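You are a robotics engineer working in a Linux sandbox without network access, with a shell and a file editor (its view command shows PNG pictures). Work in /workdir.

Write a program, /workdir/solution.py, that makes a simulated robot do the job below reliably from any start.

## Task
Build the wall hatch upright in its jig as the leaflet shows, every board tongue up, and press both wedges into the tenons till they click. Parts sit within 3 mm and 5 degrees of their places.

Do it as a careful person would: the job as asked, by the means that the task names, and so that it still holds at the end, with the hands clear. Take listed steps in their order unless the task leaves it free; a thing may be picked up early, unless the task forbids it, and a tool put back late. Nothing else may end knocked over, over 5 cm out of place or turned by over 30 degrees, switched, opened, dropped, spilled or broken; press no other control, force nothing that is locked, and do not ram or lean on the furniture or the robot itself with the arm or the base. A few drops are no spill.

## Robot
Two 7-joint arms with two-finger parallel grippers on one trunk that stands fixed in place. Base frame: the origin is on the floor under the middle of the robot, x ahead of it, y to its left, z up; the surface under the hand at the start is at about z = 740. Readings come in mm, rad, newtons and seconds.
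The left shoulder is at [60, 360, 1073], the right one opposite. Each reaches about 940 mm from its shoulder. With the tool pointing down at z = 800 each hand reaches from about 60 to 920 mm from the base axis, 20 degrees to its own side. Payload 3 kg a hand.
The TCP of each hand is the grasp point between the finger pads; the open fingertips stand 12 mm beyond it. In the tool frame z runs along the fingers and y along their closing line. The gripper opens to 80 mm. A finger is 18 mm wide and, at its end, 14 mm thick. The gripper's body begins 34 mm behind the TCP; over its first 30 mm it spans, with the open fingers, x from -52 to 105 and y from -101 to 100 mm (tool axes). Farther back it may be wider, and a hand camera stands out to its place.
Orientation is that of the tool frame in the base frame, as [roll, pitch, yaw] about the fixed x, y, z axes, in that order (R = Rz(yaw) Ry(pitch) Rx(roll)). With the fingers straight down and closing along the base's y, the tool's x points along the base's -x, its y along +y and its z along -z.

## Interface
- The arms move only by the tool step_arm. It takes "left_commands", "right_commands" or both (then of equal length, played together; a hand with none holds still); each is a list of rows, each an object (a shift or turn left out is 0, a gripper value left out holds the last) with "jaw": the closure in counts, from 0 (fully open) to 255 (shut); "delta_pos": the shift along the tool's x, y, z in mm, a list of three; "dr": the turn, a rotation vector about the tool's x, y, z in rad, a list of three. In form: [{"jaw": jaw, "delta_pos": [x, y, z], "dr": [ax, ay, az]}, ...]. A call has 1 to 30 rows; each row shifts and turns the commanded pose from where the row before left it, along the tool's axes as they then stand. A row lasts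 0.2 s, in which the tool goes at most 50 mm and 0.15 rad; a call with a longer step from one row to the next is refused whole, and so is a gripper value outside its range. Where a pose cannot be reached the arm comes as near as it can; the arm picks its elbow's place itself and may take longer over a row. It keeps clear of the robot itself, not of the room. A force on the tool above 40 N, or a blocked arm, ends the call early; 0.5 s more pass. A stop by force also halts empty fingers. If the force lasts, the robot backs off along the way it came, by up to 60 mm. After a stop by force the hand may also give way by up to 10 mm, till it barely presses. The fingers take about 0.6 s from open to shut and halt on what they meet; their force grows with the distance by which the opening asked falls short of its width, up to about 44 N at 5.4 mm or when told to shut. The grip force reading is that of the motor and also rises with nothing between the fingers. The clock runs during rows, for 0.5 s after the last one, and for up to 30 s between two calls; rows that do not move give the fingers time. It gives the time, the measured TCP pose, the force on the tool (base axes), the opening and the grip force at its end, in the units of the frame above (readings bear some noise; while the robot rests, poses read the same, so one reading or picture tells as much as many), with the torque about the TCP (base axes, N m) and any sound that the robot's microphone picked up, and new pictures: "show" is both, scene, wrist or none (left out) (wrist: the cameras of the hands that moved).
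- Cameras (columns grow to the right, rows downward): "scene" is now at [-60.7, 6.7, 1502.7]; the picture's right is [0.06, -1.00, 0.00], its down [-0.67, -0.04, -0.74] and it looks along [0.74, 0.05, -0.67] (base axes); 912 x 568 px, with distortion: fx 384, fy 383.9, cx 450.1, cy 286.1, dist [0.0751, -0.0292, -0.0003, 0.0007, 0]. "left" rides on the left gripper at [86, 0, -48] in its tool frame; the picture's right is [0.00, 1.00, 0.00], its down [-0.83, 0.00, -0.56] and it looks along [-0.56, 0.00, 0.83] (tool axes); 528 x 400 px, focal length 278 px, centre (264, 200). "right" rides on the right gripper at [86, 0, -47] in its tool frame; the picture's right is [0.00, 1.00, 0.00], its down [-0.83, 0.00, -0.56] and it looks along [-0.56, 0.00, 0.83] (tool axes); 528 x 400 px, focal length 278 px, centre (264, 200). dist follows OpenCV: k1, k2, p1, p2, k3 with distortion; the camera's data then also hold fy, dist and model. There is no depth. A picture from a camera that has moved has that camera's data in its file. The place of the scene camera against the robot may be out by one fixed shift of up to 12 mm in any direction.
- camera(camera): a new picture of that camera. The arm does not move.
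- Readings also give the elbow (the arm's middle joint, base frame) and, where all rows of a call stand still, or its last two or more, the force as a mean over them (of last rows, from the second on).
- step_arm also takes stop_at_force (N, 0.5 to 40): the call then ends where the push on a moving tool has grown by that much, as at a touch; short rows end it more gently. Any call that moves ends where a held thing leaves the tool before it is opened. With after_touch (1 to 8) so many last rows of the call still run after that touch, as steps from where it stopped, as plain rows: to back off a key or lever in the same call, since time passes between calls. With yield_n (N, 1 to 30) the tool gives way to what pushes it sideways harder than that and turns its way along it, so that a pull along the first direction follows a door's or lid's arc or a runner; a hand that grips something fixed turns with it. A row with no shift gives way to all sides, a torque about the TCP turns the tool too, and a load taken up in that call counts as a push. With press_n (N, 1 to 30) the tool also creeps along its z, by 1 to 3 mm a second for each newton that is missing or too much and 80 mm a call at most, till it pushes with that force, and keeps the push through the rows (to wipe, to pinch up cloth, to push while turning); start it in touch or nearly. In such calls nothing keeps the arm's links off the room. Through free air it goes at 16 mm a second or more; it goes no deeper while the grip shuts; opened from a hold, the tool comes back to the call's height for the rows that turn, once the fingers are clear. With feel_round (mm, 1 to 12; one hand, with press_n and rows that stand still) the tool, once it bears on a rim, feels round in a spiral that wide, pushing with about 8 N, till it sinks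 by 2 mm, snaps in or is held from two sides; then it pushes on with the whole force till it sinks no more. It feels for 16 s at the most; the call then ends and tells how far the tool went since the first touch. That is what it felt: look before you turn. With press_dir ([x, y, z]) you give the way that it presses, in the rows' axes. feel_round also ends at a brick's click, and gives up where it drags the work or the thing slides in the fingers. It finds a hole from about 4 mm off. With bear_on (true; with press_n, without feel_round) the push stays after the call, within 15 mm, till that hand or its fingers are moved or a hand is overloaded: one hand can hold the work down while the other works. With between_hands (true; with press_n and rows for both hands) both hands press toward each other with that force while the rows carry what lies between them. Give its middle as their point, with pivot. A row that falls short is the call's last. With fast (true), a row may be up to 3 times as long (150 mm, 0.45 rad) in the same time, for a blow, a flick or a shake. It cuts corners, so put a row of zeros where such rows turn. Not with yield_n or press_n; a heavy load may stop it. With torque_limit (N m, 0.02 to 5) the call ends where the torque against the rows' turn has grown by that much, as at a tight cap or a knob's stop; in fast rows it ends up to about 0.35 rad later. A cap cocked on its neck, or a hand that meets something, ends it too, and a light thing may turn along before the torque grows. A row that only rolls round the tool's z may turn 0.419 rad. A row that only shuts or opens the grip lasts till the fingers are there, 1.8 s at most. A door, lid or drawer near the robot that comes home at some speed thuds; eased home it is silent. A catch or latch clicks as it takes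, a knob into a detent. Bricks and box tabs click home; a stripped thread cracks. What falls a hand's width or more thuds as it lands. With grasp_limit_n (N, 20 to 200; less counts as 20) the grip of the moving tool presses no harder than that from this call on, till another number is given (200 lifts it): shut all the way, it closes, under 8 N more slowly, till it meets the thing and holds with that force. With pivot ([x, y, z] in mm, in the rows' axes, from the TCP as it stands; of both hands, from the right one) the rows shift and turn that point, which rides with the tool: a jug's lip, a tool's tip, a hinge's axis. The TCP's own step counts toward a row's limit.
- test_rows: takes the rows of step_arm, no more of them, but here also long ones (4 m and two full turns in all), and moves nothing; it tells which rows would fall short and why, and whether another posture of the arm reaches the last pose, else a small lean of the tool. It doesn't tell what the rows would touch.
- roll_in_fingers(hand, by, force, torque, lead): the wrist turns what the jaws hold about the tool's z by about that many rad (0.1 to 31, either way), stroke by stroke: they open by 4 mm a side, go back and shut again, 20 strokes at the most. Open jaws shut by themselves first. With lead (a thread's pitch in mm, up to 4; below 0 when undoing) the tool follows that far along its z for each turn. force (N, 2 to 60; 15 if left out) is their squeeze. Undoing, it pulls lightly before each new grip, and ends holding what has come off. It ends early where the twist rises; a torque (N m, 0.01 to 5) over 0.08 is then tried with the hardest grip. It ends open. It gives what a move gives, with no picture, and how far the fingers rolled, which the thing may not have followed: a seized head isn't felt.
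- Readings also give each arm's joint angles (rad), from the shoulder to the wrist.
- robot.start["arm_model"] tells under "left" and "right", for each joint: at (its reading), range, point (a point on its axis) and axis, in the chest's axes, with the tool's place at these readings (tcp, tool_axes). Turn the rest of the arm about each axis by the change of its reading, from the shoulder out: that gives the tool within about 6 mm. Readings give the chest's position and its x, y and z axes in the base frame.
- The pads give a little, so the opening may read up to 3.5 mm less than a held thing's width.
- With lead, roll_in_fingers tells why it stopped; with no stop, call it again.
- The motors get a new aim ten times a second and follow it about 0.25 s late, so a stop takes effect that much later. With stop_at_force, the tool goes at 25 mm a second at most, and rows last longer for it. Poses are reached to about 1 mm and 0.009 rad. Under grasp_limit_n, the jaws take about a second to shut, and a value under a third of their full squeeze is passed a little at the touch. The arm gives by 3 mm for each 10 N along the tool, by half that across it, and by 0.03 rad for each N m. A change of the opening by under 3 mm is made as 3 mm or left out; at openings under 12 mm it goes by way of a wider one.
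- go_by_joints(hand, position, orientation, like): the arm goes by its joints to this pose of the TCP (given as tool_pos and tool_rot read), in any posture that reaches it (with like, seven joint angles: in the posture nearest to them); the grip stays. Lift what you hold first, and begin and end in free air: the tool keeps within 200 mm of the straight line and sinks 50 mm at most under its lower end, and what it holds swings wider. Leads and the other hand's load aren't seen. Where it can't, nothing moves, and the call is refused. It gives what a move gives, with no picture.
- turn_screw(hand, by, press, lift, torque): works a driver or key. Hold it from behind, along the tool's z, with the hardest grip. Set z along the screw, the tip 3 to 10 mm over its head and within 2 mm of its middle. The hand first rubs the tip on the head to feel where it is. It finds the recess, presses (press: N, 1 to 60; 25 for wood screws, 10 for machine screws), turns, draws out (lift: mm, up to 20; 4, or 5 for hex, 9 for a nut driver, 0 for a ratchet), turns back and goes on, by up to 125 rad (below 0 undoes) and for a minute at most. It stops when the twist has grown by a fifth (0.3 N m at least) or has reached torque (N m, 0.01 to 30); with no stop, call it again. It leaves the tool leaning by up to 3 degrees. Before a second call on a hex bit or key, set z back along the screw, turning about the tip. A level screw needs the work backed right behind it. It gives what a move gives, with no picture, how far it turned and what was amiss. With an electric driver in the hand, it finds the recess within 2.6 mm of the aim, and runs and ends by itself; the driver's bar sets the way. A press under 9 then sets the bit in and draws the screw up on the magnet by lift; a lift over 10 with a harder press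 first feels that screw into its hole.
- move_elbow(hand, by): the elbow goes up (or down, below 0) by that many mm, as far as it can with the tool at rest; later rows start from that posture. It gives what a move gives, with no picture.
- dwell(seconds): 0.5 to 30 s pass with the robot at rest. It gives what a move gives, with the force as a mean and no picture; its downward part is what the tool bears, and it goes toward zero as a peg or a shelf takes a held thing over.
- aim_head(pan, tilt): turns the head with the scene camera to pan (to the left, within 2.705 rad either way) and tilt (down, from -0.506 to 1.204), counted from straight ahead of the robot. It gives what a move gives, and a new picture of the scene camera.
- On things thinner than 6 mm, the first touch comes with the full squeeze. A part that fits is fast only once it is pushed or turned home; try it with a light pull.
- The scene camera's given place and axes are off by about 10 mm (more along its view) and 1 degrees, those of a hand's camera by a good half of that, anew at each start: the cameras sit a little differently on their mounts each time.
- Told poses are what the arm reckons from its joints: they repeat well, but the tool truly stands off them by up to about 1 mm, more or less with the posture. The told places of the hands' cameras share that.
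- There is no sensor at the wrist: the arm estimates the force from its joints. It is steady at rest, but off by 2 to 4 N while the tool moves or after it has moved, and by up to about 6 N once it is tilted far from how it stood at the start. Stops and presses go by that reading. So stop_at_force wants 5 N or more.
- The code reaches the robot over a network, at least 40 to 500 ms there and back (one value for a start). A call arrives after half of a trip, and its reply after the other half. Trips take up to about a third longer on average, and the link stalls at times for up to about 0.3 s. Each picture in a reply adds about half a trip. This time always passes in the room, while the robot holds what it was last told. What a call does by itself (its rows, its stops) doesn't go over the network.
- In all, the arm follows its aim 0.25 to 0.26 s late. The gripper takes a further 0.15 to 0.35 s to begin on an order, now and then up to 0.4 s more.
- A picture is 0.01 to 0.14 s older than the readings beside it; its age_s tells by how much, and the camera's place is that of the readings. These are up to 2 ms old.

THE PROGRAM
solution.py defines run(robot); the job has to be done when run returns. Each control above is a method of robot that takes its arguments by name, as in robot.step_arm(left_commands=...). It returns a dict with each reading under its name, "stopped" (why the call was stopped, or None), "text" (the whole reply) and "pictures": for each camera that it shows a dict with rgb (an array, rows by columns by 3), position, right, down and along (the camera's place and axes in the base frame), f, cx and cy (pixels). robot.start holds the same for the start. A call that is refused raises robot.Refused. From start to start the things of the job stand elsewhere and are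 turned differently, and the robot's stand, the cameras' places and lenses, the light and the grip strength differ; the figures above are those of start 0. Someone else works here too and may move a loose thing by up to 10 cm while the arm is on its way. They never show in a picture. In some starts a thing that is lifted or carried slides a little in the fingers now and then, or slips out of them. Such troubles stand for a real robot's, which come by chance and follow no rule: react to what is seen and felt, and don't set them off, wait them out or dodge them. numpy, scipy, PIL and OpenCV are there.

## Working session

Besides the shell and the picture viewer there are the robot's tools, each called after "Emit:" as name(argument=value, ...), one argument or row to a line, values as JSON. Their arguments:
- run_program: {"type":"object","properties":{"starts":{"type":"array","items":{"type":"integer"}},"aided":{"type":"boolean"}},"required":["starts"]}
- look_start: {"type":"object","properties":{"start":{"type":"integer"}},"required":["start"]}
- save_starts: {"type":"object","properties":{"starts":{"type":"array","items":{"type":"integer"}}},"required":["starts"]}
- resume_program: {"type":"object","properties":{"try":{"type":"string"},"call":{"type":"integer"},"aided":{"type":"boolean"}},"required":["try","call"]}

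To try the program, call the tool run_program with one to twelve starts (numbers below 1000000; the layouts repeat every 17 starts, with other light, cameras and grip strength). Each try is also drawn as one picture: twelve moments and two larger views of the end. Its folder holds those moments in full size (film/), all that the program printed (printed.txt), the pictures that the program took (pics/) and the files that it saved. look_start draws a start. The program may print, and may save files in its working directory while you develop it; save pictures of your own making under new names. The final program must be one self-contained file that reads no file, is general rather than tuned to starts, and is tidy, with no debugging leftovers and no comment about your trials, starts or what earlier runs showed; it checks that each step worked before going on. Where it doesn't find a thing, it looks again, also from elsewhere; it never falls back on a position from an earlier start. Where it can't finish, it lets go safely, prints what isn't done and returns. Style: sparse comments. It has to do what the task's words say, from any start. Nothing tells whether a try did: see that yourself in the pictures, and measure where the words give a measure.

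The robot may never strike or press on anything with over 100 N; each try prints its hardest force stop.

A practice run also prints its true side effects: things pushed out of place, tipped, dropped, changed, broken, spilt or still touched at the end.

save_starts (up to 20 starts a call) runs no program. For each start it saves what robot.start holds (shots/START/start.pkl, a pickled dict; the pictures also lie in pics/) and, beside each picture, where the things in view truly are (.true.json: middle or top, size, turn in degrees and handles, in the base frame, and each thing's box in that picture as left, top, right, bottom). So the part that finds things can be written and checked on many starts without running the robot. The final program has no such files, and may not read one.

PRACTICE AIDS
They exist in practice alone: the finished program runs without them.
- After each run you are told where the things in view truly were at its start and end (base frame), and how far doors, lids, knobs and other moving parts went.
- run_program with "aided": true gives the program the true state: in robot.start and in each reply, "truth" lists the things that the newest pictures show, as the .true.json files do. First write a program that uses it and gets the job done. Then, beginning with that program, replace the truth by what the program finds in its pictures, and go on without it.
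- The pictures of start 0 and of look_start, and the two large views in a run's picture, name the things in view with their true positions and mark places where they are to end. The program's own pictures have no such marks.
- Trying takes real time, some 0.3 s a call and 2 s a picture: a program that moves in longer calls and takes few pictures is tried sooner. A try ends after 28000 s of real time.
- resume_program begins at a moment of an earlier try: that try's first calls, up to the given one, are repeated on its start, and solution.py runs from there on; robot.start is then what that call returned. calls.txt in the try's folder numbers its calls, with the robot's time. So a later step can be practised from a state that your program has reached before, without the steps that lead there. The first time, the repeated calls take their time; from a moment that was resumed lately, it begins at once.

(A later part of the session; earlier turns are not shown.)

```bash
cd /workdir && ls && wc -l src/*.py && cat build.sh && cat src/a_geo.py src/b_parts.py src/c_arm.py
```

```text
K0.pkl
__pycache__
ana.py
ba.pkl
ba1.py
ba2.py
ba3.py
build.sh
data.py
debug.py
ev.py
ev_pick.pkl
exp1.py
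exp2.py
exp3.py
exp4.py
exp5.py
exp6.py
exp7.py
fake.py
fits.pkl
fo.py
kin.py
lc.py
lc.sh
lg.sh
lib0.py
lib1.py
lib2.py
meas.py
mem.txt
mkresume.py
mont.py
mounts.pkl
mounts2.pkl
off.py
pics
resume.py
runs
sh.py
shots
show.py
simik.py
solution.py
src
src_bak1
src_bak2
src_bak3
src_bak4
start0
stub.py
t1.py
t10.py
t11.py
t12.py
t13.py
t14.py
t15.py
t16.py
t2.py
t20.py
t21.py
t22.py
t23.py
t24.py
t25.py
t26.py
t27.py
t3.py
t30.py
t31.py
t32.py
t33.py
t34.py
t4.py
t5.py
t6.py
t7.py
t8.py
t9.py
tints.pkl
tools.py
torture.py
tracks.pkl
v
wp.py
  125 src/a_geo.py
  214 src/b_parts.py
  193 src/c_arm.py
  211 src/d_fit.py
  245 src/e_find.py
  355 src/f_plan.py
   57 src/g_move.py
  243 src/h_eyes.py
  279 src/i_job.py
 1922 total
#!/bin/bash
# build.sh [extra files]: development build; build.sh final: the program alone
cd /workdir
if [ "$1" = final ]; then cat src/[a-z]_*.py > solution.py; else cat src/[a-z]_*.py debug.py "$@" > solution.py; fi
python -m py_compile solution.py; python -m pyflakes solution.py 2>/dev/null | head
"""Builds the wall hatch in its jig: rail, stiles, boards, top rail, wedges.

Poses are 4 x 4 matrices in mm. A box is the matrix that maps the cube [-1, 1]^3 onto it.
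"""
import collections
import contextlib
import functools
import itertools

import cv2
import numpy as np
from numpy.linalg import inv, norm
from scipy.spatial.transform import Rotation

RANDOM = np.random.default_rng(0)
X, Y, Z = np.eye(3)
CORNERS = np.array(list(itertools.product((-1, 1), repeat=3)))


class Trouble(Exception):
    """A step did not work out."""


class Unfinishable(Exception):
    """There is no use in trying on."""


class Lost(Trouble):
    """A part is not where it was thought to be."""

    def __init__(self, thing):
        super().__init__(f'lost track of a {thing.kind.name}')
        self.thing = thing


# ---------------------------------------------------------------- geometry

def frame(position=(0, 0, 0), axes=np.eye(3)):
    T = np.eye(4)
    T[:3, :3], T[:3, 3] = axes, position
    return T


def shift(x=0, y=0, z=0):
    return frame((x, y, z))


def turn(axis, degrees):
    return frame(axes=Rotation.from_rotvec(np.multiply(axis, degrees), degrees=True).as_matrix())


def twist(v):
    return frame(v[:3], Rotation.from_rotvec(v[3:]).as_matrix())


def unit(v):
    return v / (norm(v, axis=-1, keepdims=True) + 1e-9)


def aimed(position, z, y):
    z = unit(np.asarray(z, float))
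    x = unit(np.cross(y, z))
    return frame(position, np.column_stack([x, np.cross(z, x), z]))


def carry(T, points):
    return points @ T[:3, :3].T + T[:3, 3]


def rotation_vector(R):
    sine = np.stack([R[..., 2, 1] - R[..., 1, 2], R[..., 0, 2] - R[..., 2, 0], R[..., 1, 0] - R[..., 0, 1]], -1) / 2
    cosine = (R[..., 0, 0] + R[..., 1, 1] + R[..., 2, 2] - 1) / 2
    return unit(sine) * np.arctan2(norm(sine, axis=-1), cosine)[..., None]


def roll_pitch_yaw(T):
    yaw = np.arctan2(T[1, 0], T[0, 0])
    R = turn(Z, -np.degrees(yaw)) @ T
    return [float(a) for a in (np.arctan2(-R[1, 2], R[1, 1]), np.arctan2(-R[2, 0], R[0, 0]), yaw)]


def box(*spans):
    spans = np.array([s if np.ndim(s) else (-s, s) for s in spans], float)
    return frame(spans.mean(1), np.diag(np.ptp(spans, axis=1) / 2))


def clearance(moving, fixed, most=40.0):
    """Least gap between each set of moving boxes (..., k, 4, 4) and the fixed ones (m, 4, 4)."""
    sets = moving.reshape(-1, *moving.shape[-3:])
    least = np.full(len(sets), float(most))
    middle, half = sets[..., :3, 3], abs(sets[..., :3, :3]).sum(-1)
    for B in fixed:
        n, k = np.nonzero((abs(middle - B[:3, 3]) - half - abs(B[:3, :3]).sum(-1)).max(-1) < least[:, None])
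        if not len(n):
            continue
        a, b = sets[n, k, :3, :3], B[:3, :3]
        ua, ub = unit(a.swapaxes(1, 2)), np.broadcast_to(unit(b.T), a.shape)
        axes = np.concatenate([ua, ub, unit(np.cross(ua[:, :, None], ub[:, None] + 1e-4)).reshape(-1, 9, 3)], 1)
        apart = abs(axes @ (middle[n, k] - B[:3, 3])[..., None])[..., 0]
        np.minimum.at(least, n, (apart - abs(axes @ a).sum(-1) - abs(axes @ b).sum(-1)).max(1))
    return least.reshape(moving.shape[:-3])


def hidden(eye, points, boxes):
    """Which points the boxes hide from the eye."""
    result = np.zeros(len(points), bool)
    for B in inv(boxes):
        start = carry(B, eye)
        way = carry(B, points) - start + 1e-9
        a, b = (-1 - start) / way, (1 - start) / way
        enter, leave = np.minimum(a, b).max(1), np.maximum(a, b).min(1)
        result |= (enter < leave) & (enter < 1) & (enter > 0)
    return result


def grown(boxes, mm):
    result = boxes.copy()
    result[..., :3, :3] *= 1 + mm / norm(boxes[..., :3, :3], axis=-2, keepdims=True)
    return result


def depth_in(points, boxes):
    """How deep each point lies in any of the boxes; below zero outside."""
    depths = [((1 - abs(carry(inv(B), points))) * norm(B[:3, :3], axis=0)).min(-1) for B in boxes]
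    return np.max([np.full(points.shape[:-1], -np.inf), *depths], 0)

# ---------------------------------------------------------------- shapes

HAND = np.array([box(21, 101, (-62, -34)), box(32, 102, (-128, -62)), box((-52, -20), 24, (-84, -43)),
                 box((30, 80), 10, (-84, -58)), box((74, 105), 15, (-78, -38)),
                 box(44, 44, (-157, -100)), box((44, 90), 28, (-150, -104))])
FINGER = np.array([box(9, (0, 14), (-10, 12)), shift(0, 15, -19) @ turn(X, 40) @ box(10, 5, 12),
                   box(10.5, (10, 27), (-34, -23))])
EDGE_STEP = 1.5
# Log ratios red / green and green / blue, less those of the bench top, with their tolerances.
BROWN = (0.165, 0.035), (0.115, 0.1)
PALE = (0.005, 0.015), (0.05, 0.06)
GREEN = (-0.19, -0.04), (0.1, 0.06)


def hand_boxes(opening):
    finger = shift(0, opening / 2) @ FINGER
    return np.concatenate([finger, turn(Z, 180) @ finger, HAND])


def block(*spans, bevel=0.0, on='+z', beside='-x+x-y+y'):
    """A convex solid as rows of (normal, offset), bevelled where the faces in on meet those in beside."""
    B = box(*spans)
    faces = {sign + 'xyz'[i]: np.append(s * n, -s * n @ B[:3, 3] - B[i, i])
             for i, n in enumerate((X, Y, Z)) for sign, s in (('-', -1), ('+', 1))}
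    return np.array([*faces.values()] + [(faces[a] + faces[b] + [0, 0, 0, bevel]) / 2 ** 0.5
                                         for a in faces for b in faces if bevel and a in on and b in beside])


def taper(x, y, z, bottom, top):
    """A block that narrows across y, from the width top to the width bottom."""
    slope = (top - bottom) / 2 / (z[1] - z[0])
    flanks = [np.array([0, s, -slope, slope * z[0] - bottom / 2 - s * y]) / np.hypot(1, slope) for s in (-1, 1)]
    return np.vstack([block(x, 1, z)[[0, 1, 4, 5]], flanks])


class Kind:
    """What one sort of thing looks like, the room it takes, where it can be gripped and which marks on it lead the way in."""

    def __init__(self, name, colour, hull, solids, cuts=(), marks=(), flips=(0, 180)):
        self.name, self.colour, self.hull, self.solids, self.cuts = name, colour, np.array(hull), solids, cuts
        self.marks = np.array(marks, float)
        self.flips = [turn(Z, a) for a in flips]
        self.middle, self.size = self.hull[0, :3, 3], 2 * np.diag(self.hull[0])[:3]
        self.length = np.eye(3)[self.size.argmax()]
        self.core = aimed(self.middle, self.length, X + Y / 1e6)
        self.grips = np.zeros((0, 4, 4))
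        self.widths, self.depths, self.costs = np.zeros((3, 0))
        self.points, self.tangents, self.faces = self.trace_edges()
        scattered = np.concatenate([carry(B, RANDOM.uniform(-0.8, 0.8, (40, 3))) for B in self.hull])
        self.inside = scattered[self.contains(scattered)]

    def contains(self, points):
        def within(bodies):
            return np.any([(points @ body[:, :3].T < -body[:, 3]).all(-1) for body in bodies], 0)
        return within(self.solids) & ~within(self.cuts) if self.cuts else within(self.solids)

    def trace_edges(self):
        """Points along the edges, with the direction and the two faces' normals at each."""
        planes = np.unique(np.concatenate([*self.solids, *(-cut for cut in self.cuts)]).round(6), axis=0)
        steps, found = (np.arange(-120, 180) + 0.43) * EDGE_STEP, {}
        for a, b in itertools.combinations(planes, 2):
            tangent = np.cross(a[:3], b[:3])
            if norm(tangent) > 0.1:
                tangent = unit(tangent) * np.sign(tangent @ [1, 2, 4])
                dual = inv([a[:3], b[:3], tangent])
                points = dual @ [-a[3], -b[3], 0] + steps[:, None] * tangent
                around = np.array([[-1, -1, 0], [-1, 1, 0], [1, -1, 0], [1, 1, 0]]) @ dual.T * 0.02
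                solid = self.contains(points[:, None] + around)
                for point in points[solid[:, 0] & ~solid[:, 3] & (solid[:, 1] == solid[:, 2])]:
                    found.setdefault((*point.round(2), *tangent.round(2)), (point, tangent, (a[:3], b[:3])))
        return [np.array(column) for column in zip(*found.values())]

    def add_grips(self, face, approach, closing, width, depths, leans, spots=(0,), cost=0.0):
        """Grips from one face, the fingertips so deep past it: at spots along it, leaning about the closing line."""
        rows = list(itertools.product(depths, both(leans), both(spots), (1, -1)))
        grips = np.array([aimed(face + np.cross(approach, closing) * spot + approach * (depth - tip_depth(lean)),
                                approach, closing * side) @ turn(Y, lean) for depth, lean, spot, side in rows])
        costs = np.array([cost + 0.5 * depths.index(depth) + abs(lean) / 100 + (spot / 70) ** 2
                          for depth, lean, spot, _ in rows])
        free = clearance(grips[:, None] @ HAND, self.hull) > 3.5
        self.grips = np.concatenate([self.grips, grips[free]])
        self.widths = np.append(self.widths, [width] * free.sum())
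        self.depths = np.append(self.depths, np.array(rows)[free, 0])
        self.costs = np.append(self.costs, costs[free])


def tip_depth(lean):
    return 12 * np.cos(np.radians(lean)) + 9 * abs(np.sin(np.radians(lean)))


def both(values):
    return sorted({s * v for v in values for s in (1, -1)})


RAIL_HEIGHT, BOARD_HEIGHT, TONGUE, STILE_BODY = 34, 36, 5.5, 217
MORTISE_Y, TENON_Y, FOOT, HEAD, JIG_WALL = 116, -4, 30, 34, 25.7
NOTCHES = range(-125, 126, 50)


def make_rail(name, tongued):
    tongue = (1.75, 94, (RAIL_HEIGHT, RAIL_HEIGHT + TONGUE))
    body = (13, 140, (0, RAIL_HEIGHT))
    cuts = [block(7.4, (y - 10.4, y + 10.4), (-1, 35)) for y in (MORTISE_Y, -MORTISE_Y)]
    marks = [(0, MORTISE_Y, 0), (0, -MORTISE_Y, 0)]
    if tongued:
        kind = Kind(name, BROWN, [box(*body), box(*tongue)], [block(*body), block(*tongue, bevel=1, beside='-x+x')], cuts, marks)
    else:
        kind = Kind(name, BROWN, [box(*body)], [block(*body)], cuts + [block(2.5, 106, (-1, 6))], marks)
    leans, spots, height = (0, 10, 20, 30), (0, 25, 50, 80), RAIL_HEIGHT + TONGUE * tongued
    kind.add_grips(Z * RAIL_HEIGHT, -Z, X, 26, (24, 17), leans, spots)
    kind.add_grips(Z * RAIL_HEIGHT, -Z, X, 26, (11,), (0, 20), (0, 40), cost=2)
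    kind.add_grips(Z * 0, Z, X, 26, (23, 13), (0, 15, 30), (0, 40, 80))
    for s in (X, -X):
        kind.add_grips(s * 13 + Z * height / 2, -s, Z, height, (22,), (0, 15, 30), (0, 40, 80))
    return kind


def make_stile():
    body, tenon = (13, 17, (0, STILE_BODY)), (7, (TENON_Y - 10, TENON_Y + 10), (-FOOT, STILE_BODY + HEAD))
    top = STILE_BODY + HEAD
    kind = Kind('stile', BROWN, [box(*body), box(*tenon)], [block(*body), block(*tenon, bevel=2, on='-z+z')],
                [block(6.5, (9.3, 18), (-1, STILE_BODY + 1)), taper(8, TENON_Y, (top - 20, top + 1), 2, 7.2)],
                [(0, TENON_Y, -FOOT)], flips=(0,))
    leans, spots = (0, 10, 20, 35), (0, 25, 50)
    for s in (X, -X):
        kind.add_grips(s * 13 + kind.middle, -s, Y, 34, (22.5, 17), leans, spots)
    for s in (Y, -Y):
        kind.add_grips(s * 17 + kind.middle, -s, X, 26, (27,), leans, spots)
        kind.add_grips(s * 17 + kind.middle, -s, X, 26, (15,), (0, 20), (0, 40), cost=1.5)
    kind.add_grips(Y * TENON_Y + Z * top, -Z, X, 14, (30,), (0, 10), cost=0.5)
    return kind


def make_board(name, slotted):
    body, tongue = (6, 102, (0, BOARD_HEIGHT)), (1.75, 102, (BOARD_HEIGHT, BOARD_HEIGHT + TONGUE))
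    solids = [block(*body, bevel=1.5, on='-z+z', beside='-x+x'), block(*tongue, bevel=1, beside='-x+x')]
    cuts = [block(2.5, 103, (-1, 6))] + [block(7, 36, (15, 27), bevel=3.5, on='-z+z', beside='-y+y')] * slotted
    kind = Kind(name, BROWN if slotted else PALE, [box(*body), box(*tongue)], solids, cuts, [Y * 102, -Y * 102])
    height, spots = BOARD_HEIGHT + TONGUE, (0, 6, 12, 18, 25, 40)
    kind.add_grips(Z * BOARD_HEIGHT, -Z, X, 12, (22,), (0, 10, 15, 20), spots)
    kind.add_grips(Z * BOARD_HEIGHT, -Z, X, 12, (31,), (0, 5, 10), spots, cost=0.2)
    kind.add_grips(Z * BOARD_HEIGHT, -Z, X, 12, (22,), (0, 20), (80,))
    kind.add_grips(Z * BOARD_HEIGHT, -Z, X, 12, (11,), (0, 20), (0, 25, 70), cost=2)
    kind.add_grips(Z * 0, Z, X, 12, (24, 12), (0, 20), (0, 40, 80))
    for s in (X, -X):
        kind.add_grips(s * 6 + Z * height / 2, -s, Z, height, (16, 10, 8), (0, 25), (0, 40, 70))
    return kind


def make_wedge():
    kind = Kind('wedge', BROWN, [box(6.5, 4, (0, 38))], [taper(6.5, 0, (0, 38), 2, 8)], marks=[(0, 0, 0)])
    kind.add_grips(Z * 38, -Z, X, 13, (12,), (0, 10, 20))
    for s in (1, -1):
        flank = turn(X, -4.5 * s)[:3, 1] * s
        kind.add_grips(Y * 3.3 * s + Z * 29, -flank, X, 13, (12, 5.5, 4.5, 3.5), (0, 10, 20))
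        kind.add_grips(X * 6.5 * s + Z * 29, -X * s, Y, 7.5, (11, 8), (0, 15, 30), cost=0.5)
    return kind


def make_jig():
    walls = [(x, y, (0, JIG_WALL)) for x in ((13.8, 32), (-32, -13.8)) for y in ((50, 130), (-130, -50))]
    stops = [(19.4, y, (0, 20)) for y in ((141.2, 152.8), (-152.8, -141.2))]
    plate = (50, 165, (-12, 0))
    return Kind('jig', GREEN, [box(*plate)] + [box(*b) for b in walls + stops],
                [block(*plate, bevel=1)] + [block(*b, bevel=1.5) for b in walls + stops])


def make_holder():
    blocks = [(15.3, 58.3, (0, 5)), (15.3, 44.3, (0, 18.8))]
    return Kind('wedge holder', GREEN, [box(*b) for b in blocks], [block(*b) for b in blocks])


def make_rack():
    strips, ends = ((60, 80), (-80, -60)), [-143.5, *(x + side for x in NOTCHES for side in (-6.7, 6.7)), 143.5]
    blocks = [(143.5, y, (0, 8)) for y in strips] + [(10, 60, (0, 6))]
    blocks += [(x, y, (0, 18.3)) for x in zip(ends[::2], ends[1::2]) for y in strips]
    return Kind('board rack', GREEN, [box(*b) for b in blocks], [block(*b) for b in blocks])


JIG, HOLDER, RACK, STILE, WEDGE = make_jig(), make_holder(), make_rack(), make_stile(), make_wedge()
TONGUED_RAIL, GROOVED_RAIL = make_rail('tongued rail', True), make_rail('grooved rail', False)
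PALE_BOARD, SLOTTED_BOARD = make_board('pale board', False), make_board('slotted board', True)
PARTS = collections.Counter({TONGUED_RAIL: 1, STILE: 2, PALE_BOARD: 5, SLOTTED_BOARD: 1, GROOVED_RAIL: 1, WEDGE: 2})
NESTS = {RACK: [((PALE_BOARD, SLOTTED_BOARD), shift(x, 0, 8)) for x in NOTCHES],
         HOLDER: [((WEDGE,), shift(0, y, 6)) for y in (25, -25)]}


class Thing:
    def __init__(self, kind, pose):
        self.kind, self.pose = kind, pose

    @property
    def boxes(self):
        return self.pose @ self.kind.hull

    @property
    def middle(self):
        return carry(self.pose, self.kind.middle)

    @property
    def span(self):
        """The way from one end to the other."""
        return self.pose[:3, :3] @ (self.kind.length * self.kind.size)

    @contextlib.contextmanager
    def imagined_at(self, pose):
        before, self.pose = self.pose, pose
        yield
        self.pose = before


def boxes_of(things):
    return np.concatenate([HAND[:0], *(thing.boxes for thing in things)])

# ---------------------------------------------------------------- arms

REST = np.array([0.2, 0.5, 0.0, 1.7, 0.0, 1.0, -0.8])
STIFF = np.array([0.5, 1.0, 0.7, 0.3, 0.25, 0.3, 0.05])
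STRETCHED = 0.52


class Chain:
    """Kinematics and rough shape of one arm."""

    def __init__(self, start, name):
        model = start['arm_model'][name]
        chest = frame(start['chest position'], np.transpose(start['chest axes']))
        self.side = 1 if name == 'left' else -1
        self.zero = np.array(model['at'])
        self.low, self.high = np.transpose(model['range']).copy()
        self.low[3] = STRETCHED
        self.points = p = carry(chest, np.array(model['point']))
        self.axes = a = unit(np.array(model['axis']) @ chest[:3, :3].T)
        self.tool = chest @ aimed(model['tcp'], model['tool_axes'][2], model['tool_axes'][1])
        self.screws = np.zeros((7, 4, 4))
        self.screws[:, :3, :3] = np.cross(np.eye(3), a[:, None])
        self.screws[:, :3, 3] = np.cross(p, a)
        elbow_axis, wrist_axis = (v * np.sign(v @ Y) * -self.side for v in (a[3], a[5]))
        forearm = aimed(p[5], a[4] * np.sign(a[4] @ (p[5] - p[3])), wrist_axis)
        wrist = aimed(p[5], self.tool[:3, 2], wrist_axis)
        out = np.sign(wrist[:3, 0] @ (p[6] - p[5]))
        self.links = np.array([aimed(p[1], p[3] - p[1], elbow_axis) @ box(75, 110, (0, 390)),
                               forearm @ box(62, 62, (-400, -150)), forearm @ box(55, (-50, 125), (-190, 48)),
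                               wrist @ box(sorted([-48 * out, 132 * out]), (-44, 50), (-82, 51))])
        self.link_joints = [2, 4, 4, 5]
        self.stock = np.clip(RANDOM.normal(REST, [0.6, 0.45, 0.5, 0.6, 1.6, 0.6, 1.8], (40000, 7)), self.low, self.high)
        self.stock_keys = self.key(self.reach(self.stock))

    @staticmethod
    def key(T):
        return np.concatenate([T[:, :3, 3] / 250, T[:, :3, 0] * 0.7, T[:, :3, 2] * 1.3], 1).astype(np.float32)

    def frames(self, q):
        angle = (q - self.zero)[..., None, None]
        steps = np.eye(4) + np.sin(angle) * self.screws + (1 - np.cos(angle)) * (self.screws @ self.screws)
        for i in range(1, 7):
            steps[..., i, :, :] = steps[..., i - 1, :, :] @ steps[..., i, :, :]
        return steps

    def reach(self, q):
        return self.frames(q)[..., 6, :, :] @ self.tool

    def boxes(self, q, on_tool, tool=None):
        frames = self.frames(q)
        tool = frames[..., 6, :, :] @ self.tool if tool is None else tool
        return np.concatenate([tool[..., None, :, :] @ on_tool, frames[..., self.link_joints, :, :] @ self.links], -3)

    def strain(self, q):
        room = np.minimum(q - self.low, self.high - q)
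        return ((q - REST) ** 2 @ STIFF) * 0.3 + (np.maximum(0.35 - room, 0) ** 2).sum(-1) * 12

    def solve(self, goals, q, rounds, ease=0.0):
        """Least-motion inverse kinematics, as the arm does it; with ease it also relaxes the posture."""
        for i in range(rounds + 1):
            frames = self.frames(q)
            tool = frames[:, 6] @ self.tool
            error = np.concatenate([goals[:, :3, 3] - tool[:, :3, 3],
                                    300 * rotation_vector(goals[:, :3, :3] @ tool[:, :3, :3].swapaxes(1, 2))], 1)
            if i == rounds:
                return q, norm(error, axis=1) < 0.5
            axes = (frames[..., :3, :3] @ self.axes[..., None])[..., 0]
            arms = tool[:, None, :3, 3] - (frames[..., :3, :3] @ self.points[..., None])[..., 0] - frames[..., :3, 3]
            J = np.concatenate([np.cross(axes, arms), 300 * axes], 2)
            wish = (REST - q) * STIFF + 3 * (np.maximum(self.low + 0.35 - q, 0) - np.maximum(q + 0.35 - self.high, 0))
            wish = wish * (ease if i < rounds - 5 else 0)
            rest = error[..., None] - J.swapaxes(1, 2) @ wish[..., None]
            step = wish + (J @ np.linalg.solve(J.swapaxes(1, 2) @ J + 10 * np.eye(6), rest))[..., 0]
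            q = np.clip(q + step / np.maximum(1, abs(step).max(1, keepdims=True) / 0.4), self.low, self.high)

    def postures(self, goals, seeds=4):
        """A few relaxed postures for each tool pose: (n, seeds, 7), and which of them reach it."""
        nearness = 2 * self.key(goals) @ self.stock_keys.T - (self.stock_keys ** 2).sum(1)
        q = self.stock[np.argpartition(-nearness, seeds, axis=1)[:, :seeds]].reshape(-1, 7)
        q, good = self.solve(np.repeat(goals, seeds, 0), q, 22, ease=0.25)
        return q.reshape(-1, seeds, 7), good.reshape(-1, seeds)

    def spare_reach(self, T):
        shoulder, elbow, wrist = self.points[[1, 3, 5]]
        length = norm(elbow - shoulder) + norm(wrist - elbow)
        at_tool, seen = carry(inv(self.tool), wrist), (inv(T) @ np.append(shoulder, 1))[..., :3]
        return length - np.hypot(norm(seen[..., :2], axis=-1) - norm(at_tool[:2]), seen[..., 2] - at_tool[2])


class Arm(Chain):
    """One arm's state and its plain moves."""

    def __init__(self, robot, name):
        super().__init__(robot.start, name)
        self.robot, self.name = robot, name
        self.load = self.grip = self.other = None
        self.read(robot.start)
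        self.aim, self.heard, self.goes = self.pose, '', 0
        self.picture, self.bench_tint = robot.start['pictures'][name], 0.0
        self.mount = inv(self.pose) @ told_pose(self.picture)

    def read(self, reply):
        position, angles, joints, self.width = (reply[f'{self.name}_{key}']
                                                for key in ('tool_pos', 'tool_rot', 'joint angles', 'width'))
        self.q, self.pose = np.array(joints), frame(position, Rotation.from_euler('xyz', angles).as_matrix())
        if self.load:
            self.load.pose = self.pose @ inv(self.grip)

    def hold(self, thing, grip):
        self.load, self.grip, self.goes = thing, grip, 0

    @property
    def on_tool(self):
        hand = hand_boxes(self.width)
        return np.concatenate([hand, inv(self.grip) @ self.load.kind.hull]) if self.load else hand

    @property
    def body(self):
        return self.boxes(self.q, hand_boxes(self.width), self.pose)

    def view_from(self, tool, opening):
        """What the camera would have before it at a tool pose."""
        blockers = np.concatenate([tool @ hand_boxes(opening)[:2 * len(FINGER)], self.other.body])
        return View(self.picture, tool @ self.mount, blockers, self.bench_tint)

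    def shoot(self):
        self.picture = self.robot.camera(camera=self.name)['pictures'][self.name]
        return self.view_from(self.pose, self.width)

    def take_in(self, reply):
        self.heard += str(reply.get('heard', ''))
        for arm in (self, self.other):
            arm.read(reply)
        for arm in (self, self.other):
            if arm.load and arm.width < 2:
                lost, arm.load = arm.load, None
                raise Lost(lost)
        return reply

    def call(self, control, aim, **arguments):
        """Makes a move; tells whether it went all the way."""
        reply = control(**arguments)
        arrived = not reply['stopped'] and not any('out of reach' in key for key in reply)
        self.read(reply)
        self.aim = aim if arrived else self.pose
        self.take_in(reply)
        if 'left the tool' in str(reply['stopped']):
            self.take_in(self.robot.dwell(seconds=0.6))
        return arrived

    def step(self, aim, rows, **options):
        return self.call(self.robot.step_arm, aim, **{f'{self.name}_commands': rows}, **options)

    def slide(self, goal, stride=25, **options):
        """A straight move of the tool."""
        start = self.aim
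        way, spin = (goal - start)[:3, 3], rotation_vector(start[:3, :3].T @ goal[:3, :3])
        n = min(29, int(1 + max(norm(way) / stride, norm(spin) / 0.1)))
        axes = start[:3, :3] @ Rotation.from_rotvec(np.arange(n)[:, None] * spin / n).as_matrix()
        return self.step(goal, [{'delta_pos': (way @ a / n).tolist(), 'dr': (spin / n).tolist()} for a in axes] + [{}], **options)

    def lower(self, height, force, stride=25):
        """Lowers the tool to a height or a touch; gives what is left of the way."""
        if self.aim[2, 3] > height:
            self.slide(shift(0, 0, height - self.aim[2, 3]) @ self.aim, stride, stop_at_force=force)
        return self.pose[2, 3] - height

    def bear_down(self, way, force):
        """A level move under a steady push down."""
        self.slide(frame(way) @ self.aim, stride=6, press_n=force, press_dir=(-self.aim[2, :3]).tolist())
        self.aim = self.pose

    def feel_in(self):
        self.step(self.aim, [{}] * 3, press_n=10, feel_round=3, press_dir=(-self.aim[2, :3]).tolist())
        self.aim = self.pose

    def jaws(self, opening):
        self.step(self.aim, [{'jaw': round(255 * (1 - min(opening, 80) / 80))}])

    def swing(self, q, pose):
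        """Goes to a nearby posture by the joints or, where the robot refuses that, by short straight moves."""
        try:
            arrived = self.call(self.robot.go_by_joints, pose, hand=self.name, position=pose[:3, 3].tolist(),
                                orientation=roll_pitch_yaw(pose), like=q.tolist())
        except self.robot.Refused:
            arrived = all(self.slide(stop) for stop in [*self.reach(np.linspace(self.q, q, 7)[1:-1]), pose])
        if not arrived:
            raise Trouble(f'the {self.name} arm was stopped on its way')


def told_pose(picture):
    return aimed(picture['position'], picture['along'], picture['down'])
```

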